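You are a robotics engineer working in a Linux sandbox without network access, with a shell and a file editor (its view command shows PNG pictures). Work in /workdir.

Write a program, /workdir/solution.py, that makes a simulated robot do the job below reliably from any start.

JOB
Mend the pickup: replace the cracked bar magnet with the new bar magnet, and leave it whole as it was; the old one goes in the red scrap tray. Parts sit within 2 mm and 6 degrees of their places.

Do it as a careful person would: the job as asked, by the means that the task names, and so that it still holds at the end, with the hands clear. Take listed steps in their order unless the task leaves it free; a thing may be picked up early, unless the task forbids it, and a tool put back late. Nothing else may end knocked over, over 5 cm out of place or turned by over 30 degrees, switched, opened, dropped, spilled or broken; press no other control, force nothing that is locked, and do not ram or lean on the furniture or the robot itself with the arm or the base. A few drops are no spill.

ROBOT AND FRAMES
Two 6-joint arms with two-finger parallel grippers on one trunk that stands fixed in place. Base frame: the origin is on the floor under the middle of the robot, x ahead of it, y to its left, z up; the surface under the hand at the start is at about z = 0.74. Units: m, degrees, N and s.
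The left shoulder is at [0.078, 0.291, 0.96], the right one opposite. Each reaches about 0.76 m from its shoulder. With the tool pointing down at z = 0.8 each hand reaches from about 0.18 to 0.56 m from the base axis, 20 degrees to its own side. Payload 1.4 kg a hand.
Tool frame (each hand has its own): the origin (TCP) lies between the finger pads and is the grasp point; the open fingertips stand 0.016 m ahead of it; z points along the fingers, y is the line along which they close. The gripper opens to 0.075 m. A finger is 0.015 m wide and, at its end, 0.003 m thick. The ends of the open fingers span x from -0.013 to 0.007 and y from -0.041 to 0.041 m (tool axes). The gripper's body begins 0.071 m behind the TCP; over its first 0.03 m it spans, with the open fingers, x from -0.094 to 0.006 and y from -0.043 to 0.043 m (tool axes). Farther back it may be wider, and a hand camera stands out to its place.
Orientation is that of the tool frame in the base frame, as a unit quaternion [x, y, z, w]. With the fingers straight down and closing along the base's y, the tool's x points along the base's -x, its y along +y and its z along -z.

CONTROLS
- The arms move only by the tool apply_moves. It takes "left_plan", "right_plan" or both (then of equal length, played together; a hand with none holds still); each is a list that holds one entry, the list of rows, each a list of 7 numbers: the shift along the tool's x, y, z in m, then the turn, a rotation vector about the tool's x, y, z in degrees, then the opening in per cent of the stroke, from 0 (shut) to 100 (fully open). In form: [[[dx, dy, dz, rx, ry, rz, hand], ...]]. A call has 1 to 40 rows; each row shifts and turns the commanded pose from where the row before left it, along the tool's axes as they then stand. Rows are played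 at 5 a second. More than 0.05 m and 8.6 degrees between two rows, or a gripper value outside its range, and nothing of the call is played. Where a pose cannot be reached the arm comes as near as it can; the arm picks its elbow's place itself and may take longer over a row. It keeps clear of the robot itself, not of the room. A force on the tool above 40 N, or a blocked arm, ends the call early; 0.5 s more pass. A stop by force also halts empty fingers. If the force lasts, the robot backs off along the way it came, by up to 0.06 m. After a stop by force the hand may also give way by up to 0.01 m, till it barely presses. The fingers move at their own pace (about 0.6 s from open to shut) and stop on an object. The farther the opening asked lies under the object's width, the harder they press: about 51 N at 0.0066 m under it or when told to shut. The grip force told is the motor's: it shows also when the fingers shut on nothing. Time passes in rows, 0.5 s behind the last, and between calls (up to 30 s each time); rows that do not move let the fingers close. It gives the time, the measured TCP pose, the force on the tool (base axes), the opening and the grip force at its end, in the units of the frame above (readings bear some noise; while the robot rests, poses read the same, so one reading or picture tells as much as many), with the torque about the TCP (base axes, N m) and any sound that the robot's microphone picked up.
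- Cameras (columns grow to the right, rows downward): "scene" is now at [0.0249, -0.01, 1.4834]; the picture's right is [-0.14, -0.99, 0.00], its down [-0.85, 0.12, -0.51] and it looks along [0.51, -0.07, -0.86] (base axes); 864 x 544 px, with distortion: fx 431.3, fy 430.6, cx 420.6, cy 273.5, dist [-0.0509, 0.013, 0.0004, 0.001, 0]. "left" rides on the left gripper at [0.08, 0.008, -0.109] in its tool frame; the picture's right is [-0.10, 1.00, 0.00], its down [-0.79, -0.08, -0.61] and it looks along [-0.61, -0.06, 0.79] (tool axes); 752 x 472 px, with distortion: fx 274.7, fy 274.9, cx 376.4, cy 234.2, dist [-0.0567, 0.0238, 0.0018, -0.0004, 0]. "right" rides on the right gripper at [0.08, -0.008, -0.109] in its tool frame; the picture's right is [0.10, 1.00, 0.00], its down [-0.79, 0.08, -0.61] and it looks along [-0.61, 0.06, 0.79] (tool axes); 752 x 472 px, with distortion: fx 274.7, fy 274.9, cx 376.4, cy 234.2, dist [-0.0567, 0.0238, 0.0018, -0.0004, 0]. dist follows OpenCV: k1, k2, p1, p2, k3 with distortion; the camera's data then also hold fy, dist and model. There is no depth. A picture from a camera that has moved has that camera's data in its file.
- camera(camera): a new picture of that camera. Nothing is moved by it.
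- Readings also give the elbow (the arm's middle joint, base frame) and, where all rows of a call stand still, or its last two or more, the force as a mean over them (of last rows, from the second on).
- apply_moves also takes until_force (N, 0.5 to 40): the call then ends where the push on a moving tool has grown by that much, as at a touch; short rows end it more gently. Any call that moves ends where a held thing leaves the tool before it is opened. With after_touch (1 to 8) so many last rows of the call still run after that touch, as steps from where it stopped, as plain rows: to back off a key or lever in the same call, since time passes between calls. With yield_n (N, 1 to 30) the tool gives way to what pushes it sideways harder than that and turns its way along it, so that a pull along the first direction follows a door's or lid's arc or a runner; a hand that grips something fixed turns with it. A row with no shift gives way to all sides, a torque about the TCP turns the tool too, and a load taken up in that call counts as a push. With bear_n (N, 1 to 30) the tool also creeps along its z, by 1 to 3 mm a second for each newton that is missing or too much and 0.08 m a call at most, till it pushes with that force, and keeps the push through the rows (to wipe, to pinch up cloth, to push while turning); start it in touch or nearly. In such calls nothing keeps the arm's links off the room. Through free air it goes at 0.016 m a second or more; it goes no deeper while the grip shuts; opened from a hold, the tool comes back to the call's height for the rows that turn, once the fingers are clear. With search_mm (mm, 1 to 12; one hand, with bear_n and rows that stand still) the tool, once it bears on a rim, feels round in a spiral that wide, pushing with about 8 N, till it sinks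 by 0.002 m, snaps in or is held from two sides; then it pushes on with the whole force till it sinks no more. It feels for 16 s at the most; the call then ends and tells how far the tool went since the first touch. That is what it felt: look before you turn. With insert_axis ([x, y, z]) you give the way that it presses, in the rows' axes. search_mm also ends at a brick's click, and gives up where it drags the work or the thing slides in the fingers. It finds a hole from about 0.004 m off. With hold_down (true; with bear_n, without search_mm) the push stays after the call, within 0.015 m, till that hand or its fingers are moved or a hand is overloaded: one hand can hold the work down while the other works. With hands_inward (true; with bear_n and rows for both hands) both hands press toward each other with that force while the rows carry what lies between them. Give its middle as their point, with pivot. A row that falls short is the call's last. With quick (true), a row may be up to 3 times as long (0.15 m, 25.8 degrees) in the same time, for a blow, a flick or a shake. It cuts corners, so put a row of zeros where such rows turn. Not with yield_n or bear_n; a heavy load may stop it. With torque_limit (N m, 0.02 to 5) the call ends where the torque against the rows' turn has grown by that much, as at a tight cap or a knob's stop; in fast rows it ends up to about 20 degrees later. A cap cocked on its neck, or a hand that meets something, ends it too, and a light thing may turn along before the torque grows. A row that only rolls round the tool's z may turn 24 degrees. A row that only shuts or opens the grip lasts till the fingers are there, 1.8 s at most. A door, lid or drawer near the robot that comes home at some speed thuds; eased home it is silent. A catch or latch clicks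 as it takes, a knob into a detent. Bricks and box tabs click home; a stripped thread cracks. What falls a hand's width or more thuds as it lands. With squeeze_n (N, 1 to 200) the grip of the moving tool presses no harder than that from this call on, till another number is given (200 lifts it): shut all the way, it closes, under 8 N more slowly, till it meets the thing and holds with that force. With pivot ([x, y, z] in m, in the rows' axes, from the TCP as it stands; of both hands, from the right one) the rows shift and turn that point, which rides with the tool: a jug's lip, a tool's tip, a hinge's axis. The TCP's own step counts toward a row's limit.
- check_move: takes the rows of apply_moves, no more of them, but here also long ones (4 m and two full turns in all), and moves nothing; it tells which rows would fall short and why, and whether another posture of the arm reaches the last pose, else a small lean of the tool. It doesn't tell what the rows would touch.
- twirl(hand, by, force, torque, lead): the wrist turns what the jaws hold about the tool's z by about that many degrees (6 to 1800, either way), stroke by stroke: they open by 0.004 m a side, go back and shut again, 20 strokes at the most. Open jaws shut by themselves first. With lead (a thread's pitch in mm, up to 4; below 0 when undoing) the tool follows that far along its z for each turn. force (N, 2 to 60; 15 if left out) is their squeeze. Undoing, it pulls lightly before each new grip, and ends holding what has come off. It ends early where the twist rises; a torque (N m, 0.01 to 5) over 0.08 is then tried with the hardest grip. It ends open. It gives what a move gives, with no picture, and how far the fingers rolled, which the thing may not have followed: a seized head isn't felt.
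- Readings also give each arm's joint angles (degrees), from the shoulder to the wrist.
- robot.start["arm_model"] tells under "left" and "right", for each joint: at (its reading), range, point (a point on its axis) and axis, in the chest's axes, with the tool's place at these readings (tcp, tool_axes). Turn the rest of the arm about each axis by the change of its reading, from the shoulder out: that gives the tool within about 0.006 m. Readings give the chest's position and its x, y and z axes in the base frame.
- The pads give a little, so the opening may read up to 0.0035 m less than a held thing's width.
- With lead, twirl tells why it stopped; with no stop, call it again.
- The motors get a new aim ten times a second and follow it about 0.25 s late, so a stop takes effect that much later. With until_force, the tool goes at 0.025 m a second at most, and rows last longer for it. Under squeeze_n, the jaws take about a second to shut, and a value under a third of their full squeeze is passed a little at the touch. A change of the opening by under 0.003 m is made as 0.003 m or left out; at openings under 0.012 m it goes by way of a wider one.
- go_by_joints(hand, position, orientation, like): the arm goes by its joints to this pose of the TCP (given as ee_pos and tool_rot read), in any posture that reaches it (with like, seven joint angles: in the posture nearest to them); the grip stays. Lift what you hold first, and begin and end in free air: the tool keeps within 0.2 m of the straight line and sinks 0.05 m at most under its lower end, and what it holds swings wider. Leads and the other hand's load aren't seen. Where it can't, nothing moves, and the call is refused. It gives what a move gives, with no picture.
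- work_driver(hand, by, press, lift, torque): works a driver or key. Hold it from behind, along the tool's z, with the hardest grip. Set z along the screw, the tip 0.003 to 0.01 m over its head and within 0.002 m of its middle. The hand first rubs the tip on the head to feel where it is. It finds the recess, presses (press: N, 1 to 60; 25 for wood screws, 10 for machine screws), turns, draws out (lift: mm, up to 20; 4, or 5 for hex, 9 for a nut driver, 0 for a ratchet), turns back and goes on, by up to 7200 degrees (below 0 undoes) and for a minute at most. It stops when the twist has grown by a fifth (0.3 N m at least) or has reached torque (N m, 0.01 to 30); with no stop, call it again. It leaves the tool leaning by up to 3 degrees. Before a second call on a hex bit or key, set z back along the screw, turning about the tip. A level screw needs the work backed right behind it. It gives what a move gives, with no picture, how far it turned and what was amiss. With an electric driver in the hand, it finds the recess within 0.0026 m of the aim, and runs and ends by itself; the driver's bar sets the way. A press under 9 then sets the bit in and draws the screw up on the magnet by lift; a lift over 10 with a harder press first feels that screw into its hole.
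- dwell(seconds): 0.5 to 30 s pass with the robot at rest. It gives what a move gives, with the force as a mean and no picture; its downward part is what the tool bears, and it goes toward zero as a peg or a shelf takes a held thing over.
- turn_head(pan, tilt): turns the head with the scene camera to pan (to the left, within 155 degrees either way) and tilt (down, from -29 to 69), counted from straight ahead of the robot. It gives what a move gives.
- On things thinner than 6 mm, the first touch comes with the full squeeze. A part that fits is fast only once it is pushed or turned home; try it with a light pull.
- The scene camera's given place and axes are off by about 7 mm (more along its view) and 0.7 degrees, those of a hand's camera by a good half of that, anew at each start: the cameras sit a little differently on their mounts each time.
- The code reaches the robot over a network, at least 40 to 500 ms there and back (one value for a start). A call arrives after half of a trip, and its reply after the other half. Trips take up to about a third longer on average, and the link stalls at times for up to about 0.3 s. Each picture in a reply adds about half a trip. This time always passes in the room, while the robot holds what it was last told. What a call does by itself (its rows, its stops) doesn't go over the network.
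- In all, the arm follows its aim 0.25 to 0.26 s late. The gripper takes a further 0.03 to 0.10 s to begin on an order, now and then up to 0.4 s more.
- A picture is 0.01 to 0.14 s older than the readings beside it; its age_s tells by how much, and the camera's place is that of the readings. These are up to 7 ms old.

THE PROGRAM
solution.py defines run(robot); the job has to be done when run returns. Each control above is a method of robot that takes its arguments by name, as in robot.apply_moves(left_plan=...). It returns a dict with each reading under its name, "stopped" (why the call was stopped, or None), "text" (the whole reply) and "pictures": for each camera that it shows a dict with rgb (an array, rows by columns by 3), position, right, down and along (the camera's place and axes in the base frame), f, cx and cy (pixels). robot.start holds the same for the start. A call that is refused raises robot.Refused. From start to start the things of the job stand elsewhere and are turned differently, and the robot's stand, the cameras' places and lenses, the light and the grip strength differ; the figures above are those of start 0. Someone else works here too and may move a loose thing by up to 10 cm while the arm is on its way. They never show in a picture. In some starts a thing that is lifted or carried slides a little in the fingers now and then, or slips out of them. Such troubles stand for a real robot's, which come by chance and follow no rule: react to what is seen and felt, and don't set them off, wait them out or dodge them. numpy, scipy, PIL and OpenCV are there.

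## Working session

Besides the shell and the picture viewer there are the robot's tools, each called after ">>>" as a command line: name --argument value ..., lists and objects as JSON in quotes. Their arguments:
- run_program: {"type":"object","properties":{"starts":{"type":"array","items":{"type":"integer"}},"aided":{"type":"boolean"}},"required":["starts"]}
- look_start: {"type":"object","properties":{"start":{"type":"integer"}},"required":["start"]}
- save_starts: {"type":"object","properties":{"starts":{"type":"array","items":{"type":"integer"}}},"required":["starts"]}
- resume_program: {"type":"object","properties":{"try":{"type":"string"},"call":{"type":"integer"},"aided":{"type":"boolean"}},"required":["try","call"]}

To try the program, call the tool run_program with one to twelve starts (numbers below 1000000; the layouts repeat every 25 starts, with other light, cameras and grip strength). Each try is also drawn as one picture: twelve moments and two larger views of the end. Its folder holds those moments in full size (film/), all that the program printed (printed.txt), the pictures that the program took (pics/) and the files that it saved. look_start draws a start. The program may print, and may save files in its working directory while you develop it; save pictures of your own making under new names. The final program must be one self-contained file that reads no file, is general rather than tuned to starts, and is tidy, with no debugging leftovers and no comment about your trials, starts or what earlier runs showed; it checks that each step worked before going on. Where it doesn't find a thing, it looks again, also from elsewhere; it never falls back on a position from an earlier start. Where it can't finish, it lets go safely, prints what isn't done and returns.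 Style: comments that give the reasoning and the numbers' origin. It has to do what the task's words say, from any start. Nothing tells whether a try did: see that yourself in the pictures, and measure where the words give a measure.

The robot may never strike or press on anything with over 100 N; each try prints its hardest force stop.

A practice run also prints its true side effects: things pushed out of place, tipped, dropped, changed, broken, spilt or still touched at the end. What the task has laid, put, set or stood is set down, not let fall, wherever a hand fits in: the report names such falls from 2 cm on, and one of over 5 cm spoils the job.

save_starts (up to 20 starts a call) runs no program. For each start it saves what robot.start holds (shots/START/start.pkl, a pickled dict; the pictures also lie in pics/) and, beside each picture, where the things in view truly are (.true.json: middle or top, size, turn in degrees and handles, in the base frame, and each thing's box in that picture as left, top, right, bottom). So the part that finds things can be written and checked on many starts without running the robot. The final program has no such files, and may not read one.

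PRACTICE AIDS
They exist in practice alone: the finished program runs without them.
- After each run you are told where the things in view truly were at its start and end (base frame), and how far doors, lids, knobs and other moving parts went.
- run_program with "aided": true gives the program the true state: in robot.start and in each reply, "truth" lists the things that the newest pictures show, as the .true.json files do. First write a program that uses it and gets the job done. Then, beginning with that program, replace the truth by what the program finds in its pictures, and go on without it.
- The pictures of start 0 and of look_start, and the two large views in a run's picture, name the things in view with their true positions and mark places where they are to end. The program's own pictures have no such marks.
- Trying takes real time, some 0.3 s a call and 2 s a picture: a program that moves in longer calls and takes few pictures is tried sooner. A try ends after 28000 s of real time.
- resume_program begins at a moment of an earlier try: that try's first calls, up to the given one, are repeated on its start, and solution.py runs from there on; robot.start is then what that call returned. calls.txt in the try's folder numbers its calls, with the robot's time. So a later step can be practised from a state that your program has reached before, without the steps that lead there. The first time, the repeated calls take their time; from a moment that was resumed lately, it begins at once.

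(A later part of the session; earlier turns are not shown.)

```bash
cd /workdir; cat src/f_bench.py; sed -n 1,200p src/g_job.py
```

```text
# ---------------------------------------------------------------- what is where, and how to get at it

STEEP = 70 * DEG  # a part that is being turned over is stood on its end at this angle
TIPPED = 50 * DEG  # one on its side is tipped so far; the cover, the tallest, falls over from 38 degrees on


class Grasp:
    """One way to hold a part, or to press on its top: with which arm, and the tool's pose in the part's frame."""

    def __init__(self, arm, shape, quarters, lean, offset, on_top=False):
        self.arm, self.shape, self.quarters, self.lean, self.offset = arm, shape, quarters, lean, offset
        self.on_top, self.by_ends = on_top, quarters % 2 == 1
        # The fingertips go 13 mm down the part's sides, which for the magnet and the bobbin is all the way.
        self.tips = shape.size[2] if on_top else max(0.7 * MM, shape.size[2] - 13 * MM)
        # A fingertip's lowest corner lies 16 mm ahead of the TCP and 6.4 mm toward the camera.
        height = self.tips + 16 * MM * np.cos(lean) + 6.4 * MM * np.sin(lean)
        self.pose = turned(frame((offset, 0, 0)), quarters) @ tool_pose((-10 * MM * np.sin(lean), 0, height), 0, lean)
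        self.looks = HELD_COVER if shape is COVER else shape
        self.width = 2 * shape.size[0 if self.by_ends else 1]
        # Round the magnet the fingers open only so far that their tips stay over the 30 mm baseplate.
        self.opening = 0 if on_top else self.width + (9 if shape is MAGNET else 14) * MM
        # Flat pads leave a part free only to slide along them and to turn about their common axis.
        self.free = np.array((0, 1, 1, 1, 0, 0) if self.by_ends else (1, 0, 1, 0, 1, 0))
        self.slide = np.where(self.free, spread(*[1.5] * 6), spread(0.25, 0.25, 0.25, 0.4, 0.4, 0.4))
        hand = whole_hand(self.opening).points[::4]
        self.outline = apply(self.pose, hand)
        self.floor = TABLE + np.where(hand[:, 2] > -0.02, -5, 8) * MM  # only the fingertips may meet the table


@cache
def grasps(arm, shape, on_top=False):
    """An arm's grasps: in the middle, toward either end, and by the ends if the fingers open that far."""
    aside = 0.55 * shape.size[0]
    ways = [(0, 0)] + [(0, aside), (0, -aside)] * (not on_top) + [(1, 0)] * int(on_top or shape.size[0] < 0.03)
    return [Grasp(arm, shape, quarters + half, lean * DEG, offset, on_top)
            for quarters, offset in ways for half in (0, 2) for lean in range(10, 46, 5)]


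class Bench:
    """The places of all things, and plans to move a part among them."""

    def __init__(self, arms):
        self.arms = arms
        self.place = {"body": np.eye(4)}
        self.way = dict.fromkeys(PARTS, UPRIGHT)
        self.seated = [CRACKED, "bobbin", "cover"]  # the parts in the pickup, from the bottom up
        self.failures = Counter()  # how often each grasp has been tried in vain
        self.room = None  # a map of how far the bare table reaches round each spot

    def shape(self, name):
        return pickup(*self.seated) if name == "pickup" else THINGS.get(name) or PARTS[name][self.way[name]]

    def seat(self, name):
        return raised(self.place["pickup"], SEATS[name])

    def loose(self):
        return [name for name in PARTS if name in self.place and name not in self.seated]

    def askew(self, name):
        """Whether a loose part lies on anything but the table."""
        return name not in self.seated and not np.allclose(self.place[name][2], (0, 0, 1, TABLE))

    def over(self, name, pose):
        return bool((np.abs((inv(self.place[name]) @ pose)[:2, 3]) < self.shape(name).size[:2]).all())

    def gap(self, points, *names):
        """The least distance of these points from all things but the named; seated parts count with the pickup."""
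        return min(self.shape(name).distance(apply(inv(pose), points)) for name, pose in self.place.items()
                   if name not in names and name not in self.seated)

    def settler(self, name):
        """A function that lets a shape down onto the other things where it is, tilting so as to lie lowest."""
        heights = np.zeros(np.multiply(Survey.SIZE, 2), np.float32)  # over the table, in cells of 1 mm
        for other in {"pickup", "tray", "rest", *self.loose()} & set(self.place) - {name}:
            for _, top, edges in sorted(self.shape(other).pieces, key=lambda piece: piece[1][0, 2]):
                top = apply(self.place[other], top)
                if "hollow" not in edges and np.ptp(top[:, 2]) < MM:
                    cells = ((top[:, :2] - Survey.ORIGIN) / MM).round().astype(np.int32)
                    cv2.fillConvexPoly(heights, cells[:, ::-1].copy(), float(top[0, 2] - TABLE))
        angles = np.arange(-48, 49, 3) * DEG
        tilts = Rotation.from_rotvec([(roll, pitch, 0) for roll in angles for pitch in angles]).as_matrix()

        def settled(shape, pose):
            middle = shape.size * (0, 0, 0.5)
            spot = flat(*apply(pose, middle)[:2], heading(pose))
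            points = (shape.points - middle) @ (spot[:3, :3] @ tilts).transpose(0, 2, 1)
            cells = ((points[..., :2] + spot[:2, 3] - Survey.ORIGIN) / MM).round().astype(int)
            lifts = (heights[tuple(np.clip(cells, 0, np.subtract(heights.shape, 1)).T)].T - points[..., 2]).max(1)
            spot[:3, :3] = spot[:3, :3] @ tilts[lifts.argmin()]
            return raised(spot, lifts.min()) @ frame(-middle)

        return settled

    def in_seat(self, name, pose):
        return norm((pose - self.seat(name))[:3, 3]) < MM

    def effort(self, name, grasp, pose):
        """How awkward it is to take or leave the part at this pose; infinite if it cannot be done."""
        tool, outline, nested = pose @ grasp.pose, apply(pose, grasp.outline), self.in_seat(name, pose)
        if (outline[:, 2] < grasp.floor).any() or (nested and (grasp.by_ends or grasp.offset)):
            return np.inf
        angles = grasp.arm.reach(tool)
        if angles is None:
            return np.inf
        spare = np.abs(grasp.arm.limits - angles[:, None]).min()
        motor = apply(tool @ grasp.arm.motor(angles), MOTOR.points[::4])
        gap = min(self.gap(outline[grasp.outline[:, 2] > 4 * MM], name, "pickup" if nested else name),
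                  # The wrist also has to get there from above, and its place is known half as well.
                  self.gap(np.r_[motor, motor + (0, 0, 0.05)], name) / 2)
        # The hand's seen pose may yet differ by some degrees and millimetres from the planned one.
        if spare < 8 or angles[2] < 33 or gap < 3 * MM:
            return np.inf
        # A nearly straight elbow or wrist moves the hand unevenly.
        lean, straight = grasp.lean / DEG, max(0, 55 - angles[2]) + max(0, 5 - angles[3])
        return (max(lean / 10, lean / 3 - 7) + (straight + max(0, 20 - spare)) / 4
                + max(0, 0.02 - gap) / (3 * MM) + 3 * bool(grasp.by_ends or grasp.offset) + self.failures[grasp])

    def options(self, name, poses, among=None, on_top=False):
        """For each grasp that serves at one of these poses: the least effort, and that pose; easiest first."""
        found = {}
        for grasp in [g for arm in self.arms for g in grasps(arm, self.shape(name), on_top)] if among is None else among:
            effort, pose = min(((self.effort(name, grasp, pose), pose) for pose in poses),
                               key=lambda option: option[0], default=(np.inf, None))
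            if effort < np.inf:
                found[grasp] = effort, pose
        return dict(sorted(found.items(), key=lambda item: item[1][0]))

    def rim(self, name):
        """Points round a part, 3 mm up."""
        half_x, half_y, _ = self.shape(name).size / MM
        rim = ring(half_x, half_y, 3, half_y)
        return np.vstack([rim + share * (np.roll(rim, 1, 0) - rim) for share in (0, 0.25, 0.5, 0.75)])

    def room_at(self, points):
        return self.room[tuple(((points[:, :2] - Survey.ORIGIN) / Survey.CELL).astype(int).T)].min()

    def free_spots(self, name, near, yaw, apart=10):
        """Poses on the table that leave room for the fingers round the part, the nearest first.

        They lie so many cells of the map apart."""
        rim = self.rim(name)
        cells = np.argwhere(self.room[::apart, ::apart] > 0.045) * apart * Survey.CELL + Survey.ORIGIN
        for x, y in cells[norm(cells - near, axis=1).argsort()]:
            points = apply(flat(x, y, yaw), rim)
            if self.room_at(points) > 0.03 and self.gap(points, name) > (0.028 if name in (NEW, CRACKED) else 0.035):
                yield flat(x, y, yaw)

    def middle_spots(self, name, count):
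        """Free spots where both arms reach well, at all headings."""
        return [spot for yaw in np.arange(8) * np.pi / 4
                for spot in islice(self.free_spots(name, np.array([0.38, 0.0]), yaw, 15), count)]

    def goals(self, name, target, takes):
        """The poses at which a part may be left in the "pickup", in the "tray" or on the "table"."""
        half_x, half_y, height = self.shape(name).size
        if target == "pickup":  # only the magnet is the same either way round
            return [turned(self.seat(name), quarters) for quarters in ((0, 2) if name == NEW else (0,))]
        if target == "tray":
            return [turned(raised(self.place["tray"], 4 * MM), eighths / 2) for eighths in range(8)]
        if target == "upright":  # tilted about an edge, so that the part comes down on its underside at the spot
            if self.way[name] == ON_SIDE:
                tilt = frame((0, -height / 2, 0), (-TIPPED, 0, 0)) @ frame((0, -half_y, 0))
            else:
                tilt = frame((half_x, 0, 0), (0, STEEP - np.pi, 0)) @ frame((half_x, 0, -height))
            return [turned(spot @ tilt, quarters) for spot in self.middle_spots(name, 5)
                    for quarters in ((0,) if self.way[name] == ON_SIDE else (0, 2))]
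        # Toward the arm's own side, so that the middle stays free for passing things between the hands.
        pose, easiest = self.place[name], list(takes)[:12]
        near = pose[:2, 3] + (-0.08, 0.12 if all(grasp.arm.hand == "left" for grasp in easiest[:1]) else -0.12)
        return list(islice((spot for spot in self.free_spots(name, near, heading(pose))
                            if any(self.effort(name, grasp, spot) < 5 + 3 * bool(grasp.offset) for grasp in easiest)), 6))

    def plan(self, name, target, held=None):
        """The grasp and the goal for bringing a part to its target, or None.

        Where no grasp serves well at both ends, the goal is a spot on the table from which one does."""
        takes = {held: (0, None)} if held else self.options(name, [self.place[name]])
        if not takes:
            return None
        leaves = self.options(name, self.goals(name, target, takes), takes if target == "table" else None)
        plans = [(takes[grasp][0] + leaves[grasp][0], grasp, leaves[grasp][1]) for grasp in takes if grasp in leaves]
        if not any(effort < 9 for effort, _, _ in plans):
            takes, leaves = ({grasp: options[grasp][0] for grasp in list(options)[:8]} for options in (takes, leaves))
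            for spot in self.middle_spots(name, 12):
                there = self.options(name, [spot], [*takes, *leaves])
                onward = 0 if target == "table" else min(
                    (leaves[grasp] + there[grasp][0] for grasp in leaves if grasp in there), default=np.inf)
                plans += [(takes[grasp] + there[grasp][0] + onward, grasp, spot)
                          for grasp in takes if grasp in there and onward < np.inf]
        return min(plans, key=lambda plan: plan[0])[1:] if plans else None

    def plan_drag(self, name):
        """How to press on a part that no grasp gets at, and the shift that drags it clear of the other things."""
        pose, rim = self.place[name], self.rim(name)
        presses, plans = list(self.options(name, [pose], on_top=True).items())[:6], []
        for eighths in np.arange(16) / 2:
            way = turned(self.place["pickup"], eighths / 2)[:3, 0]
            shifts = [frame(way * length) for length in np.arange(0, 0.1, 0.005)]
            gaps = [self.gap(apply(shift @ levelled(pose), rim), name) for shift in shifts]
            for k, shift in enumerate(shifts):
                if gaps[k] < min(gaps[0], 2 * MM) - MM:
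                    break
                if k > 4 and k % 2 and self.room_at((shift @ pose)[None, :3, 3]) > 0.01:
                    plans += [(effort + self.effort(name, press, shift @ pose) + k / 4 - min(gaps[k], 0.03) / (2 * MM),
                               press, shift) for press, (effort, _) in presses]
        effort, *plan = min(plans, key=lambda plan: plan[0], default=[np.inf])
        if effort == np.inf:
            raise Trouble(f"neither hand can get at the {name}")
        return plan

    def route(self, arm, goal, outline, *names):
        """The ways up, across and down to the goal, as low as the things in between allow.

        If it can, the way across also passes over any loose thing, in case one has been moved. It may bow
        toward the robot, to keep the wrist off the sill."""
        best, widest = None, 2 * MM
        for height in *np.arange(0.035, 0.2, 0.01), 0.02:
            start, end = (raised(pose, max(0, TABLE + height - apply(pose, outline)[:, 2].min()))
                          for pose in (arm.pose, goal))
            up, last = arm.line(arm.pose, start, arm.angles), arm.reach(end)
            down = None if up is None or last is None else arm.line(end, goal, last)
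            if down is None:
                continue
            straight = np.linspace(up[-1], last, 4 + int(np.abs(last - up[-1]).max() / 2))
            bow = np.sin(np.linspace(0, np.pi, len(straight)))[:, None] * (0, -5, 8, -3, 0, 0)
            for across in (straight, straight + bow):
                swept = np.vstack([apply(arm.corrected(arm.forward(angles)[0]),
                                         np.r_[outline, apply(arm.motor(angles), MOTOR.points[::4])])
                                   for angles in across])
                gap = min(swept[:, 2].min() - TABLE, self.gap(swept[swept[:, 2] < TABLE + 0.3], *names))
                if gap > widest:
                    best, widest = [way for way in (up, across, down) if len(way) > 1], gap + 0.5 * MM
                if gap > 0.015:  # on its way the arm strays by up to about a centimetre
                    return best
        if best is None:
            raise Trouble(f"there is no clear way for the {arm.hand} hand")
        return best



# ---------------------------------------------------------------- the job

SQUEEZE = 20  # N: holds the cover against its snap, and is gentle on the winding and the cracked magnet
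FAR = spread(10, 10, 8, 2.5, 2.5, 3)  # how far a thing may be from where a hand expects it after a long move
NEAR = spread(2.5, 2.5, 2.5, 1, 1, 1)  # and after a short one


class Job:
    def __init__(self, robot):
        self.robot = robot
        self.arms = [Arm(robot, "left"), Arm(robot, "right")]
        self.bench = Bench(self.arms)
        self.held = None  # the name of the part in a hand, its grasp, and its pose in the tool frame
        self.sighted = set()  # which arm has seen which thing from close by
        self.unsure = {}  # the parts that may lie in any way, each with the pose at which it was last known
        self.in_vain = {name: [] for name in PARTS}  # the poses at which a hand has failed to take each part
        self.fitted = set()  # the parts that a hand has put home; one that fell into its seat is not trusted

    def doubt(self, name):
        """The part is to be looked for before the work goes on."""
        self.unsure.setdefault(name, self.bench.place[name])
        if name in self.bench.seated:
            self.bench.seated.remove(name)

    # ------------------------------------------------------------ getting about

    @staticmethod
    def aside(arm):
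        """Where an arm is out of the head's view of the table, and out of the other arm's way."""
        return tool_pose((0.235, 0.35 if arm.hand == "left" else -0.35, 1.0), 0, 10 * DEG)

    def withdraw(self, but=None):
        for arm in self.arms:
            if arm is not but and norm((self.aside(arm) - arm.pose)[:3, 3]) > 0.05:
                self.travel(arm, self.aside(arm))

    def travel(self, arm, goal):
        outline, names = whole_hand(round(arm.opening, 3)).points[::4], []
        if self.held:
            name, grasp, hold = self.held
            outline, names = np.r_[outline, apply(hold, grasp.shape.points[::2])], [name]
        for way in self.bench.route(arm, goal, outline, *names):
            arm.follow(way)

    def landmark(self, pose, within):
        """The pickup or the tray, if it stands so near to this pose."""
        distance, name = min((norm((self.bench.place[name] - pose)[:2, 3]), name) for name in ("pickup", "tray"))
        return name if distance < within else None

    def approach(self, arm, goal):
        """Travel; on a first visit to the pickup or the tray, stop short and learn how the hand stands there."""
        self.withdraw(but=arm)
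        mark = self.landmark(goal, 0.05)
        if mark and (arm.hand, mark) not in self.sighted:
            self.travel(arm, frame(0.2 * (self.aside(arm) - goal)[:3, 3]) @ goal)
            self.sight(arm, self.see_held(arm) if self.held else arm.look(), mark, 1.5 * FAR)
        self.travel(arm, goal)

    @staticmethod
    def back_off(arm, distance):
        """Draw the hand up along its pads, so that they pass by what lies between them."""
        way = np.array([0, 0, 1.0]) - arm.pose[2, 1] * arm.pose[:3, 1]
        arm.retreat(distance * way / norm(way))

    # ------------------------------------------------------------ looking from the head

    def head_views(self):
        """Surveys of the table: straight on, and then from other angles for as long as they are asked for."""
        for pan, tilt in [(3, 56), (15, 50), (-12, 62)]:
            self.robot.turn_head(pan=pan, tilt=tilt)
            picture = Picture(self.robot.camera(camera="scene")["pictures"]["scene"])
            for arm in self.arms:
                picture.in_front += [(whole_hand(0.075), arm.pose, 0.02), (MOTOR, arm.pose @ arm.motor(arm.angles), 0.02)]
            yield Survey(picture, whole_table=True)

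    def find_all(self, view):
        """The poses of the things that the head sees on the table."""
        bench, found = self.bench, {}
        if "pickup" in bench.place:  # its board is screwed to the table
            view.claim(bench.shape("pickup"), bench.place["pickup"])
        else:
            found["pickup"] = view.find(bench.shape("pickup"), view.dull)
        found["leaflet"] = view.find(LEAFLET, view.other)
        found["tray"] = view.find(TRAY_OUTLINE, view.red, 0.3)  # nothing else is red
        # Parts that are believed to be in the pickup are sought too, but it takes a good match to overrule that.
        for name in "cover", "bobbin":
            least = 0.3 if name in self.unsure else 0.72 if name in bench.seated else 0.55
            found[name] = view.find(PARTS[name][UPRIGHT], view.colour(name), least)
        found["rest"] = view.find(REST, view.dull & (view.light > 1.1))
        magnets = sorted(((np.median(view.along(view.tint, pose, MAGNET)), pose) for _ in range(2)
                          if (pose := view.find(MAGNET, view.colour(NEW), 0.75)) is not None), key=lambda magnet: magnet[0])
        rusty = 0.42 + 0.08 * ((NEW not in bench.seated) - (CRACKED in bench.loose()))
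        names = [NEW, CRACKED] if len(magnets) == 2 else [CRACKED if tint > rusty else NEW for tint, _ in magnets]
        found.update(zip(names, (pose for _, pose in magnets)))
        return {name: pose for name, pose in found.items() if pose is not None}

    def survey(self):
        """Bring the places of all things up to date; a part that cannot be seen is left to a hand's camera."""
        bench = self.bench
        missing = {"pickup", "leaflet", "tray", "rest", NEW} - set(bench.place) | {"tray", *bench.loose()}
        for view in self.head_views():
            for name, pose in self.find_all(view).items():
                old = bench.place.get(name, pose)
                bench.place[name] = pose if name == "leaflet" else aligned(pose, old)
                missing.discard(name)
                if name in PARTS and (bench.way[name] != UPRIGHT or old[2, 3] != TABLE):
                    self.doubt(name)
            bare = cv2.morphologyEx(view.from_above(view.bare), cv2.MORPH_CLOSE, np.ones((4, 4))) > 0.5
            bench.room = cv2.distanceTransform(np.pad(bare, 1).astype(np.uint8), cv2.DIST_L2, 5)[1:-1, 1:-1] * view.CELL
            if missing <= set(self.unsure):
                break
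        if never_seen := {"pickup", "tray", NEW} & missing - set(bench.place):
            raise Trouble("the head's camera does not find the " + ", ".join(never_seen))
        for name in missing & set(PARTS):
            self.doubt(name)
        for name in bench.seated:
            bench.place[name] = bench.seat(name)
        if "sill" not in bench.place:
            bench.place["sill"] = view.picture.locate(SILL, bench.place["pickup"], spread(6, 6, 2, 0.3, 0.3, 1), 15)[0]

    # ------------------------------------------------------------ looking from a hand

    def sight(self, arm, picture, name, doubt):
        """Find a thing in a hand's picture, and learn from it how the hand truly stands."""
        shape, expected = self.bench.shape(name), self.bench.place[name]
        wider, colour = 2 * doubt, None
        if name in PARTS:  # by its edges alone, another part or an end of the board might pass for it
            view = Survey(picture)
            wider, colour = np.minimum(wider, FAR), (view.cream if name == "cover" else view.grey) | ~view.unclaimed
        elif name == "pickup" and self.unsure:  # there is no telling what lies in it
            shape = BARE_BOARD
        tilts = (1, 1, 1, 0.05, 0.05, 1) if shape.size[1] < 8 * MM else 1  # so narrow a thing does not tell them
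        pose, match = picture.locate(shape, expected, doubt * tilts, 100 if doubt[0] > 5 * MM else 10, colour)
        if match < 0.62:  # right fits mostly reach this; wrong ones stay under it
            again = picture.locate(shape, expected, wider * tilts, 200, colour)
            pose, match = max((pose, match), again, key=lambda fit: fit[1])
        if name in PARTS:  # in the hand's shadow its edges are faint, but it still stands out by its colour
            inside, around = view.overlap(shape, pose, view.solid & colour)
            match = max(match, inside - 2 * around - 0.25)
        # No hand is read 25 mm off in height.
        if match < 0.48 or abs((expected @ inv(pose) @ arm.pose - arm.reading)[2, 3]) > 0.025:
            raise Trouble(f"the {arm.hand} hand does not see the {name} where it was")
        # The pickup is fixed, and the tray is taken to be unless it is farther off than a hand can be.
        if name != "pickup" and (name != "tray" or norm((pose - expected)[:2, 3]) > 0.03):
            place = levelled(pose) @ inv(levelled(expected)) @ expected
            self.bench.place[name] = np.vstack([place[:2], expected[2:]])
        arm.learn_pose(self.bench.place[name] @ inv(pose) @ arm.pose)
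        picture.move(arm.pose @ arm.mount)
        self.sighted.add((arm.hand, name))

    def see_held(self, arm, close=False):
        """A picture from the hand that holds a part, from which the part's place in the fingers is kept up.

        Close over the pickup, which mirrors and hides the part, only a plain slide is believed."""
        name, grasp, hold = self.held
        picture, pose = arm.look(), arm.pose @ hold
        if abs(arm.opening - grasp.width) > 4.5 * MM:
            raise Trouble(f"the {name} is not in the fingers as it should be")
        match = picture.fit(grasp.looks, pose, pose, 0.02 * NEAR, (1.5,))[1]
        # One picture hardly tells a part's distance, so it is first taken to have sunk and swung by its weight.
        searches = [(np.minimum(2 * grasp.slide, spread(0.25, 0.25, 3, 3, 3, 0.4)), 15, 0.08),
                    (3 * grasp.slide, 45, 0.15)]
        for doubt, guesses, margin in searches:
            slid, better = picture.locate(grasp.looks, arm.pose @ hold, doubt, guesses)
            if better > max(match + margin, 0.62 if close else 0.45):
                pose, match = slid, better
            if close or match > 0.68:
                break
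        self.held = name, grasp, inv(arm.pose) @ pose
        picture.in_front.append((grasp.shape, pose, 1.5 * MM))
        return picture

    def seen_in_seat(self, view, name):
        """How well a hand's view shows this part in its seat: over 0.45 if it is there, under 0.4 if not.

        Its colour counts for little, since the baseplate mirrors and the parts may glare."""
        shape = PARTS[name][UPRIGHT]
        pose, match = view.picture.locate(shape, self.bench.seat(name), spread(0.7, 0.7, 0.7, 0.5, 0.5, 1), 10)
        return match - 0.2 * (0.75 - view.overlap(shape, pose, view.colour(name))[0])

    def make_out(self, picture, name):
        """Guesses from a hand's picture at a fallen part: their merit, which way up it lies, and its pose."""
        bench, view = self.bench, Survey(picture)
        mask = view.colour(name).copy()
        for other in {"rest", *bench.loose()} & set(bench.place) - {name}:
            mask &= ~view.silhouette(bench.shape(other).corners, bench.place[other], 2)
        # It can be in its seat only if that was free, and if it was last known close by.
        free = (len(bench.seated) <= WHOLE.index(NEW if name == CRACKED else name)
                and norm((self.unsure[name] - bench.seat(name))[:2, 3]) < 0.08)
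        shown = picture.shows(bench.seat(name), PARTS[name][UPRIGHT].points).mean()
        guesses = [(free * shown * self.seen_in_seat(view, name), UPRIGHT, bench.seat(name))]
        for way, pose, level, fit in view.fallen(name, mask, bench.place[name][:2, 3], bench.settler(name)):
            # Each half of it must rest on something, and to lie askew it must lean on something.
            points = PARTS[name][way].points
            halves = [apply(pose, points[points[:, axis] * side > 0]) for axis in (0, 1) for side in ENDS]
            rest = [min(half[:, 2].min() - TABLE, bench.gap(half, name)) for half in halves]
            if not level and bench.gap(apply(pose, points), name) > 5 * MM:
                continue
            back = inv(bench.place["pickup"])
            hidden = bench.shape("pickup").hides((back @ picture.pose)[:3, 3], apply(back @ pose, points), -2 * MM)
```

```bash
cd /workdir; sed -n 200,560p src/g_job.py; diff /tmp/src_before_settle/g_job.py src/g_job.py
```

```text
            hidden = bench.shape("pickup").hides((back @ picture.pose)[:3, 3], apply(back @ pose, points), -2 * MM)
            if name == "bobbin" and way == UPRIGHT and np.ptp(view.along(view.light, pose, BOBBIN)) < 0.35:
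                way = UPSIDE_DOWN  # its bright pole screws do not show
            merit = fit * (1 - hidden.mean()) + 0.1 * level - np.mean(np.square(rest)) / 0.012 ** 2
            guesses.append((merit, way, pose))
        return [guess for guess in guesses if guess[0] > 0.3]

    def inspect(self, name):
        """Look from close by, and from more sides if need be, how a part has come to lie."""
        bench, guesses = self.bench, []
        bench.way[name], places = UPRIGHT, (bench.place[name], self.unsure[name])
        for quarters in 1, 0:  # seen across its width, it shows best which way up it is
            for rough in places:
                above = turned(levelled(rough, TABLE + 0.09), quarters)
                views = list(bench.options(name, [above]))
                if not views or any(merit > 0.6 for merit, _, _ in guesses):
                    continue
                arm, bench.place[name] = views[0].arm, rough
                self.approach(arm, above @ views[0].pose)
                arm.set_opening(0.075)
                picture = arm.look()
                if mark := self.landmark(above, 0.13):
                    with suppress(Trouble):  # the part may hide it
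                        self.sight(arm, picture, mark, FAR)
                for merit, way, pose in self.make_out(picture, name):  # a guess that has misled counts for less
                    tries = sum(norm((pose - tried)[:3, 3]) < 0.015 for tried in self.in_vain[name])
                    guesses.append((merit - 0.1 * min(tries, 3), way, pose))
        if not guesses:
            self.unsure[name] = levelled(self.unsure[name]) @ frame((0.1, 0, 0), (0, 0, 2.4))  # next time from elsewhere
            raise Trouble(f"the {name} cannot be found")
        _, way, pose = max(guesses, key=lambda guess: guess[0])
        before = self.unsure.pop(name)
        bench.way[name], bench.place[name] = way, pose if way == ON_SIDE else aligned(pose, before)
        if bench.in_seat(name, pose):
            bench.seated.append(name)
        elif name == CRACKED and bench.over("tray", pose) and pose[2, 3] < TABLE + 0.015:
            del bench.place[name]

    # ------------------------------------------------------------ taking hold

    @staticmethod
    def steer(arm, look, goal, entry, aside):
        """Line the hand up, to within aside, for passing at the height entry over the pose that look() gives."""
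        arm.poise(goal, arm.slanted(raised(goal, entry), 0.024))
        for step in range(14):
            goal = look()
            gate = raised(goal, entry)
            height = arm.pose[2, 3] - gate[2, 3]
            miss = norm((arm.slanted(gate, height) - arm.pose)[:2, 3])
            # A turn about the upright counts by what it does to a part's ends, 30 mm out.
            miss = np.hypot(miss, 0.03 * twist(goal @ inv(arm.pose))[5])
            if MM < height < 0.012 and miss < aside * (1 + step / 12):  # the longer it takes, the less is asked
                return goal
            # Steps that all lead downward keep the joints on one side of their play.
            drop = 9 * MM if miss < 2 * aside else 4 * MM
            arm.nudge(arm.slanted(gate, 0.014 if height < 4 * MM else max(height - drop, min(height, 6 * MM))))
        raise Trouble(f"the {arm.hand} hand does not settle over its goal")

    def reach_for(self, name, grasp):
        """Bring the fingers to their place at a part; returns whether their tips stand on what it lies on."""
        arm, bench = grasp.arm, self.bench

        def look(doubt=NEAR):
            self.sight(arm, arm.look(), "pickup" if name in bench.seated else name, doubt)
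            return bench.place[name] @ grasp.pose

        entry = grasp.shape.size[2] - grasp.tips - 2 * MM  # from there on, the part is between the fingertips
        planned = bench.place[name]
        arm.set_opening(grasp.opening)
        self.approach(arm, raised(planned @ grasp.pose, entry + 0.047))
        goal = look(FAR)
        if (norm((bench.place[name] - planned)[:2, 3]) > 0.025
                and bench.effort(name, grasp, bench.place[name]) > bench.effort(name, grasp, planned) + 2):
            raise Trouble(f"the {name} has been moved to where it has to be taken in another way")
        goal = self.steer(arm, look, goal, entry, 1.8 * MM)
        if grasp.on_top or (grasp.tips < MM and not (name == "bobbin" and name in bench.seated)):
            return arm.sink(goal, entry, 0.012) and not bench.askew(name)
        blocked = arm.sink(goal, entry, -3 * MM)
        for _ in range(4):
            goal = look()
            if blocked or arm.pose[2, 3] - goal[2, 3] < 1.2 * MM:
                break
            arm.nudge(raised(goal, -MM))
        if arm.pose[2, 3] - goal[2, 3] > 6 * MM:
            raise Trouble(f"the fingers do not get down the sides of the {name}")
        return False

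    def pick(self, name, grasp):
        arm, bench = grasp.arm, self.bench
        grounded = self.reach_for(name, grasp)
        arm.set_opening(0, squeeze_n=SQUEEZE)
        arm.relax()
        if name in (NEW, CRACKED) and abs(arm.opening - grasp.width) > 4 * MM:
            # A magnet's outline is much the same when it lies on its side; its width tells.
            bench.way[name] = UPRIGHT if bench.way[name] == ON_SIDE else ON_SIDE
            grasp = Grasp(arm, bench.shape(name), grasp.quarters, grasp.lean, grasp.offset)
        if abs(arm.opening - grasp.width) > 4 * MM:
            arm.set_opening(grasp.opening)
            self.doubt(name)
            raise Trouble(f"the fingers missed the {name}")
        if name in bench.seated:
            self.sight(arm, arm.look(), "pickup", NEAR)
        # The pads have centred the part; along them it lies as it was last seen.
        offset = twist(grasp.pose @ inv(arm.pose) @ bench.place[name]) * grasp.free
        doubt = grasp.slide * (2, 2, 1, 1, 1, 1)
        if grounded:  # the fingertips tell its height better than a picture would
            offset[2], doubt[2] = 0, 0.1 * MM
        pose = arm.pose @ inv(grasp.pose) @ frame(offset[:3], offset[3:])
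        if name in bench.seated:
            bench.seated.remove(name)
        else:
            pose = arm.look().locate(grasp.looks, pose, doubt, 40)[0]
        self.held = name, grasp, inv(arm.pose) @ pose
        self.fitted.discard(name)
        # Straight up until the part is over the pins, 44 mm high; from the table, just off it.
        arm.retreat(np.array([0, 0, max(0.02, (TABLE + 0.06 - pose[2, 3]) * bench.over("pickup", pose))]))
        self.see_held(arm)

    def drag(self, name, press, shift):
        """Pull a part out of a tight corner, with the shut fingers pressed on its top."""
        arm, bench = press.arm, self.bench
        self.reach_for(name, press)
        bench.place[name] = shift @ bench.place[name]
        self.doubt(name)
        arm.lag = arm.aim - arm.angles  # so that it goes on pressing
        arm.move(shift @ arm.pose, contact=True)
        self.back_off(arm, 0.04)

    # ------------------------------------------------------------ putting down

    def let_go(self):
        name, grasp, hold = self.held
        arm = grasp.arm
        arm.relax()
        self.bench.place[name] = levelled(arm.pose @ hold)
        arm.set_opening(grasp.opening)
        self.held = None
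        self.back_off(arm, grasp.shape.size[2] + 0.02)

    def check_spot(self, view, goal):
        """Someone may have left a thing at the goal since the head saw it free; then it is taken off the map."""
        name, grasp, _ = self.held
        half_x, half_y, _ = grasp.shape.size / MM
        taken = cv2.erode((view.solid & view.unclaimed).astype(np.uint8), np.ones((7, 7)))  # no specks or scratches
        if taken[view.silhouette(ring(half_x + 12, half_y + 16, 3, 15), levelled(goal))].sum() > 20:
            beyond = norm(Survey.CELLS - goal[:2, 3], axis=1).reshape(Survey.SIZE) - 0.07
            self.bench.room = np.minimum(self.bench.room, beyond)
            raise Trouble(f"something lies where the {name} was to be set down")

    def lay_down(self, goal):
        """Set the held part down on the table or in the tray; from a tilted goal it comes to lie the other way up."""
        name, grasp, _ = self.held
        arm, bench, scrap = grasp.arm, self.bench, self.bench.over("tray", goal)
        if scrap:
            within = inv(bench.place["tray"]) @ goal
            self.approach(arm, raised(goal, 0.045) @ inv(self.held[2]))
            self.sight(arm, self.see_held(arm), "tray", FAR)
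            goal = bench.place["tray"] @ within
            arm.move(raised(goal, 0.02) @ inv(self.held[2]))
        else:
            self.travel(arm, raised(goal, 0.035) @ inv(self.held[2]))
            self.check_spot(Survey(self.see_held(arm)), goal)
        tool = goal @ inv(self.held[2])
        arm.poise(tool, raised(tool, 0.01))
        if not arm.sink(tool, 8 * MM, 0.025):
            raise Trouble(f"nothing bears the {name}")
        if goal[2, 2] < 0:
            self.lean_over(arm, goal)
        self.let_go()
        if goal[2, 2] < 0.99:
            return self.doubt(name)
        bench.place[name][2, 3] = goal[2, 3]
        self.sight(arm, arm.look(), name, FAR)
        if scrap and bench.over("tray", bench.place[name]):
            del bench.place[name]

    def lean_over(self, arm, goal):
        """Lay a part that stands on its end down toward the hand; it swivels between the loosened pads."""
        _, grasp, hold = self.held
        start, corners = arm.pose, apply(arm.pose @ hold, grasp.shape.corners)
        foot, pads = corners[corners[:, 2].argmin()], apply(start, np.array([0, 0, 8 * MM]))
        axis = np.cross((0, 0, 1), goal[:3, 2])
        axis /= norm(axis)
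        way = [arm.angles]
        for share in np.linspace(0.1, 1, 10):
            # The hand rises by half the angle meanwhile, which keeps the gripper's body off the table.
            swing, rise = (frame(turn=axis * share * angle) for angle in (STEEP - 4 * DEG, -STEEP / 2))
            pose = frame(foot + apply(swing, pads - foot)) @ rise @ frame(-pads) @ start
            way.append(arm.solve(arm.corrected(pose, -1), way[-1]))
            if way[-1] is None:
                raise Trouble(f"the {arm.hand} arm does not reach far enough to turn the part over")
        arm.set_opening(0, squeeze_n=3)
        arm.follow(way[1:], contact=True)

    def insert(self, seat):
        """Lower the held part into its seat in the pickup."""
        name, grasp, _ = self.held
        arm, bench = grasp.arm, self.bench
        # How high over its seat a part first meets what guides it: the spacers, the pins, the bobbin.
        entry = {MAGNET: 4.5 * MM, BOBBIN: 8 * MM, COVER: 18.6 * MM}[grasp.shape]
        # How likely the part fits at each spot round where it seems to; the hold is known least lengthwise.
        spots = np.mgrid[-4:4.1:0.2, -4:4.1:0.2].transpose(1, 2, 0) * MM
        chance = (1 + ((spots / (0.9 * MM, 0.5 * MM)) ** 2).sum(2) / 3) ** -2.5

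        def look(doubt=NEAR):
            self.sight(arm, self.see_held(arm, doubt is NEAR), "pickup", doubt)
            spot = spots.reshape(-1, 2)[cv2.GaussianBlur(chance, (0, 0), 3).argmax()]
            return seat @ frame((*spot, 0)) @ inv(self.held[2])

        self.approach(arm, raised(seat, entry + 0.035) @ inv(self.held[2]))
        for _ in range(8):
            arm.sink(self.steer(arm, look, look(FAR), entry, 0.6 * MM), entry, 0.015)
            picture = arm.look()
            picture.in_front.append((grasp.shape, arm.pose @ self.held[2], 1.5 * MM))
            self.sight(arm, picture, "pickup", NEAR)
            landed = (inv(seat) @ arm.pose @ self.held[2])[:3, 3]
            if landed[2] < (2 if grasp.shape is MAGNET else 4) * MM and (name != "cover" or self.press_home(arm)):
                break
            chance *= 1 - 0.85 * np.exp(-(norm(spots - landed[:2], axis=2) / (0.8 * MM)) ** 4)
            arm.move(raised(arm.pose, entry + 0.028 - landed[2]))
        else:
            raise Trouble(f"the {name} does not go into its seat")
        self.let_go()
        bench.seated.append(name)
        bench.place[name] = seat
        self.fitted.add(name)
        picture = arm.look()
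        self.sight(arm, picture, "pickup", 2 * NEAR)
        if self.seen_in_seat(Survey(picture), name) < 0.42:
            self.doubt(name)

    def press_home(self, arm):
        """Push the cover down ever harder; returns whether it was heard to snap on."""
        for force in 14, 18, 22, 26, 30:  # push fits take up to 30 N
            arm.bear(force, squeeze_n=2 * SQUEEZE)
            if snapped := "snap" in arm.reply["text"]:
                break
        arm.bear(1, squeeze_n=SQUEEZE)  # in the harder grip the cover's walls would pinch the bobbin
        return snapped

    # ------------------------------------------------------------ the order of work

    def next_move(self):
        """The part to move next and where to, or None when all is done."""
        bench, seated = self.bench, self.bench.seated
        in_the_way = [name for name in bench.loose() if bench.askew(name) or name == CRACKED]
        if in_the_way or seated != WHOLE[:len(seated)]:
            name = (in_the_way or seated)[-1]
            return name, "tray" if name == CRACKED else "table"
        if seated and seated[-1] not in self.fitted:
            return seated[-1], "pickup"
        if seated == WHOLE:
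            return None
        name = WHOLE[len(seated)]
        return name, "pickup" if bench.way[name] == UPRIGHT else "upright"

    def transfer(self, name, target):
        bench = self.bench
        grasp, goal = bench.plan(name, target) or (None, None)
        try:
            if grasp is None:
                return self.drag(name, *bench.plan_drag(name))
            self.pick(name, grasp)
        except Trouble:
            bench.failures[grasp] += 1
            if not self.held:
                self.in_vain[name].append(bench.place[name])
                if len(self.in_vain[name]) > 1:  # it has not merely been moved
                    self.doubt(name)
            raise
        if self.held[1] is not grasp:  # it lay another way up than it seemed to
            self.take_stock()
        elif bench.in_seat(name, goal):
            self.insert(goal)
        else:
            self.lay_down(goal)

    def begin(self):
        """Take the arms aside, survey the table, and learn from the first pictures how the hands stand."""
        pictures = [Picture(self.robot.start["pictures"][arm.hand], arm.pose @ arm.mount) for arm in self.arms]
        starts = [arm.reading for arm in self.arms]
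        for arm in self.arms:
            arm.follow([arm.reach(self.aside(arm))])
        self.survey()
        shape, place = self.bench.shape("pickup"), self.bench.place["pickup"]
        for arm, picture, start in zip(self.arms, pictures, starts):
            picture.in_front = [(fingers(arm.opening), start, 2 * MM)]
            pose, match = picture.locate(shape, place, spread(20, 20, 20, 3.5, 3.5, 3.5), 120)
            if match > 0.6:
                arm.learn_pose(place @ inv(pose) @ start, start)

    def take_stock(self):
        """Empty the hands, take them aside and look over the table anew."""
        if self.held:
            name, grasp, hold = self.held
            grasp.arm.play([grasp.arm.aim] * 4)  # time for empty fingers to shut
            self.bench.place[name] = levelled(grasp.arm.pose @ hold)
            if abs(grasp.arm.opening - grasp.width) > 4.5 * MM:
                self.held = None
                self.doubt(name)
            elif plan := self.bench.plan(name, "table", grasp):
                self.lay_down(plan[1])
            else:
                self.release()
        for arm in self.arms:
            if arm.pose[2, 3] < TABLE + 0.08:
                arm.set_opening(arm.opening + 4 * MM)
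                self.back_off(arm, TABLE + 0.1 - arm.pose[2, 3])
        self.withdraw()
        self.survey()

    def release(self):
        """Lower the held part where it is until something bears it, and let it go."""
        name, grasp, _ = self.held
        grasp.arm.sink(grasp.arm.pose, 2 * MM, grasp.arm.pose[2, 3] - TABLE)
        self.let_go()
        self.doubt(name)

    def work(self):
        """Go on until a last look finds nothing left to do, or until there has been too much trouble."""
        first, troubles, checked = self.begin, [], False
        for _ in range(50):  # a job without mishaps takes about ten rounds
            try:
                if first:
                    first()
                    first = None
                elif self.unsure:
                    self.inspect(next(iter(self.unsure)))
                elif move := self.next_move():
                    checked = False
                    self.transfer(*move)
                elif not checked:
                    first, checked = self.take_stock, True
                else:
                    return print("Done: the new magnet is in the pickup, and the cracked one is in the scrap tray.")
            except (Trouble, self.robot.Refused) as trouble:
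                troubles.append(str(trouble))
                first = self.take_stock
                if len(troubles) > 12:
                    break
        self.give_up(troubles)

    def give_up(self, troubles):
        bench = self.bench
        with suppress(Trouble, self.robot.Refused):
            if self.held:
                self.release()
            self.withdraw()
        undone = {"the cracked magnet is not in the scrap tray": CRACKED in [*bench.place, *bench.seated],
                  "the new magnet is not in the pickup": NEW not in bench.seated,
                  "the pickup is not put together again": "cover" not in self.fitted or bench.seated != WHOLE}
        print("Not finished:", "; ".join([text for text in undone if undone[text]] + troubles[-1:]))


def run(robot):
    Job(robot).work()
192c192
<         for way, pose, level, fit in view.fallen(name, mask, bench.place[name][:2, 3]):
---
>         for way, pose, level, fit in view.fallen(name, mask, bench.place[name][:2, 3], bench.settler(name)):
```

```bash
cd /workdir; cat dev/c2.py; paste -d'\n' /tmp/c2_a.txt /tmp/c2_b.txt | cut -c1-170 | head -90
```

```text
exec(open('/workdir/dev/dd.py').read().replace("PICKUP[2-k]","pickup(*[CRACKED,'bobbin'][:2-k])"))
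ims=[];sel=[int(a) for a in sys.argv[1:]];D=drops()
for i,e in enumerate(D):
    if sel and i not in sel:continue
    P=getpic(e,'hand');t0=time.time()
    hand='left' if 'left' in e['hand'][0] else 'right'
    P.in_front=[(fingers(.075),P.pose@inv(np.load(f'dev/mount{e["s"]}{hand}.npy')),.8*MM)]
    B=Bench([]);B.seated=[CRACKED,'bobbin'][:2-e['k']];B.place['pickup']=e['pk'];name=['cover','bobbin',CRACKED][e['k']]
    N={'red scrap tray':'tray','magnet rest':'rest','new bar magnet':NEW,'pickup leaflet':'leaflet'}
    B.place.update({N[n]:flat(*t['centre'][:2],t['yaw']*DEG) for n,t in e['T'].items() if n in N})
    if 'leaflet' in B.place:B.place['leaflet']=B.place['leaflet']@frame((0,-.0765,0))
    d=os.path.dirname(e['hand'][0])[:-5];n=int([l for l in open(d+'/log.txt',errors='ignore') if ' DROP ' in l][e['k']].split()[0]);TT=pickle.load(open(d+'/truth.pkl','rb'))[n]
    for n,tn in [('cover','pickup cover'),('bobbin','wound bobbin')][:e['k']]+[(NEW,'new bar magnet')]:
        if tn in TT:t=TT[tn];B.place[n]=flat(*t['centre'][:2],t['yaw']*DEG);B.way[n]=int(t['tilt']==90)
    B.place[name]=flat(*e['c'][:2],0)
    J=Job.__new__(Job);J.bench=B;J.unsure={name:B.place[name]}
    m,way,M=max(J.make_out(P,name),key=lambda g:g[0],default=(0,0,None))
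    if M is None:print(i,'none');continue
    sh=PARTS[name][way];c=apply(M,np.array([0,0,sh.size[2]/2]));tilt=np.arccos(M[2,2])/DEG
    print(i,e['s'],'cbm'[e['k']],'%.2f'%m,'d',(1000*(c-e['c'])).round().astype(int),'yaw %.0f'%((heading(M)/DEG-e['yaw']+90)%180-90),'way %d tilt %.0f/%.0f'%(way,tilt,e['tilt']),'%.0fs'%(time.time()-t0),flush=True)
    u,v=P.project(np.eye(4),e['c'][None])[0].astype(int).clip([90,90],[660,380])
    ims.append(draw(P,[(sh,M)],(u-90,v-90,u+90,v+90),2,str(i)))
if sel:sheet(ims,4)
0 0 c 0.93 d [-1  1  0] yaw 0 way 1 tilt 0/90 4s
0 0 c 0.92 d [-1  1  0] yaw 0 way 1 tilt 0/90 6s
1 0 b 0.93 d [-1  0  0] yaw -0 way 2 tilt 0/180 2s
1 0 b 0.92 d [-1  0  0] yaw -0 way 2 tilt 0/180 3s
2 0 m 0.75 d [ 1 -1  0] yaw -2 way 0 tilt 0/180 2s
2 0 m 0.75 d [ 1 -1  0] yaw -2 way 0 tilt 0/180 3s
3 1 c 0.89 d [0 1 0] yaw 0 way 2 tilt 0/180 4s
3 1 c 0.89 d [0 1 0] yaw 0 way 2 tilt 0/180 6s
4 1 b 0.99 d [-1  0  0] yaw 0 way 2 tilt 0/180 2s
4 1 b 0.99 d [-1  0  0] yaw 0 way 2 tilt 0/180 3s
5 1 m 0.40 d [ 26 -11 -15] yaw -84 way 1 tilt 0/41 2s
5 1 m 0.40 d [ 26 -11 -15] yaw -84 way 1 tilt 0/41 3s
6 11 c 0.39 d [-3 -3 -7] yaw -0 way 0 tilt 20/35 4s
6 11 c 0.82 d [-1  0  0] yaw 0 way 0 tilt 36/35 6s
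7 2 c 0.82 d [-1  0  0] yaw -1 way 0 tilt 34/34 4s
7 2 c 0.82 d [-1  0  0] yaw -1 way 0 tilt 34/34 6s
8 24 c 0.71 d [-5 -6 -3] yaw -0 way 1 tilt 0/133 4s
8 24 c 0.71 d [-5 -6 -3] yaw -0 way 1 tilt 0/133 6s
9 24 b 0.58 d [0 1 0] yaw 0 way 0 tilt 0/0 2s
9 24 b 0.58 d [0 1 0] yaw 0 way 0 tilt 0/0 3s
10 24 m 0.67 d [ 0 -1  0] yaw 3 way 0 tilt 0/0 2s
10 24 m 0.67 d [ 0 -1  0] yaw 3 way 0 tilt 0/0 3s
11 3 c 0.96 d [0 1 0] yaw -0 way 2 tilt 0/180 4s
11 3 c 0.97 d [0 1 0] yaw -0 way 2 tilt 0/180 6s
12 3 b 0.89 d [0 1 0] yaw 0 way 2 tilt 0/180 2s
12 3 b 0.89 d [0 1 0] yaw 0 way 2 tilt 0/180 3s
13 3 m 1.05 d [ 0 -1  0] yaw -0 way 0 tilt 0/0 2s
13 3 m 1.05 d [ 0 -1  0] yaw -0 way 0 tilt 0/0 3s
14 4 c 0.83 d [0 1 0] yaw -0 way 2 tilt 0/180 4s
14 4 c 0.83 d [0 1 0] yaw -0 way 2 tilt 0/180 6s
15 4 b 0.96 d [-1  0  0] yaw -0 way 2 tilt 0/180 2s
15 4 b 0.95 d [-1  0  0] yaw -0 way 2 tilt 0/180 3s
16 4 m 0.66 d [0 1 3] yaw -2 way 0 tilt 26/11 2s
16 4 m 0.47 d [ 1 -1 -3] yaw 1 way 0 tilt 33/11 3s
17 5 c 0.78 d [0 0 0] yaw -0 way 2 tilt 0/180 4s
17 5 c 0.78 d [0 0 0] yaw -0 way 2 tilt 0/180 6s
18 5 b 0.85 d [0 0 0] yaw 0 way 2 tilt 0/180 2s
18 5 b 0.86 d [0 0 0] yaw 0 way 2 tilt 0/180 3s
19 5 m 0.88 d [ 0 -1  0] yaw -1 way 0 tilt 0/180 2s
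19 5 m 0.88 d [ 0 -1  0] yaw -1 way 0 tilt 0/180 3s
20 6 c 0.85 d [0 1 0] yaw 0 way 2 tilt 0/180 4s
20 6 c 0.86 d [0 1 0] yaw 0 way 2 tilt 0/180 6s
21 6 b 0.58 d [-1  0  0] yaw 0 way 2 tilt 0/180 2s
21 6 b 0.58 d [-1  0  0] yaw 0 way 2 tilt 0/180 3s
22 6 m 0.93 d [ 0 -1  0] yaw -0 way 0 tilt 10/180 2s
22 6 m 0.81 d [0 0 3] yaw -0 way 1 tilt 51/180 3s
23 8 c 0.84 d [-1  1  0] yaw 0 way 2 tilt 0/180 4s
23 8 c 0.85 d [-1  1  0] yaw 0 way 2 tilt 0/180 6s
24 8 b 0.71 d [0 0 0] yaw -0 way 0 tilt 0/0 2s
24 8 b 0.71 d [0 0 0] yaw -0 way 0 tilt 0/0 4s
25 8 m 0.96 d [ 0 -1  0] yaw 1 way 0 tilt 0/0 2s
25 8 m 0.97 d [ 0 -1  0] yaw 1 way 0 tilt 0/0 3s
26 9 c 0.99 d [0 1 0] yaw -0 way 1 tilt 0/90 4s
26 9 c 0.98 d [0 1 0] yaw -0 way 1 tilt 0/90 6s
27 9 b 0.82 d [0 1 0] yaw 0 way 0 tilt 0/0 2s
27 9 b 0.82 d [0 1 0] yaw 0 way 0 tilt 0/0 3s
28 none
28 none
```

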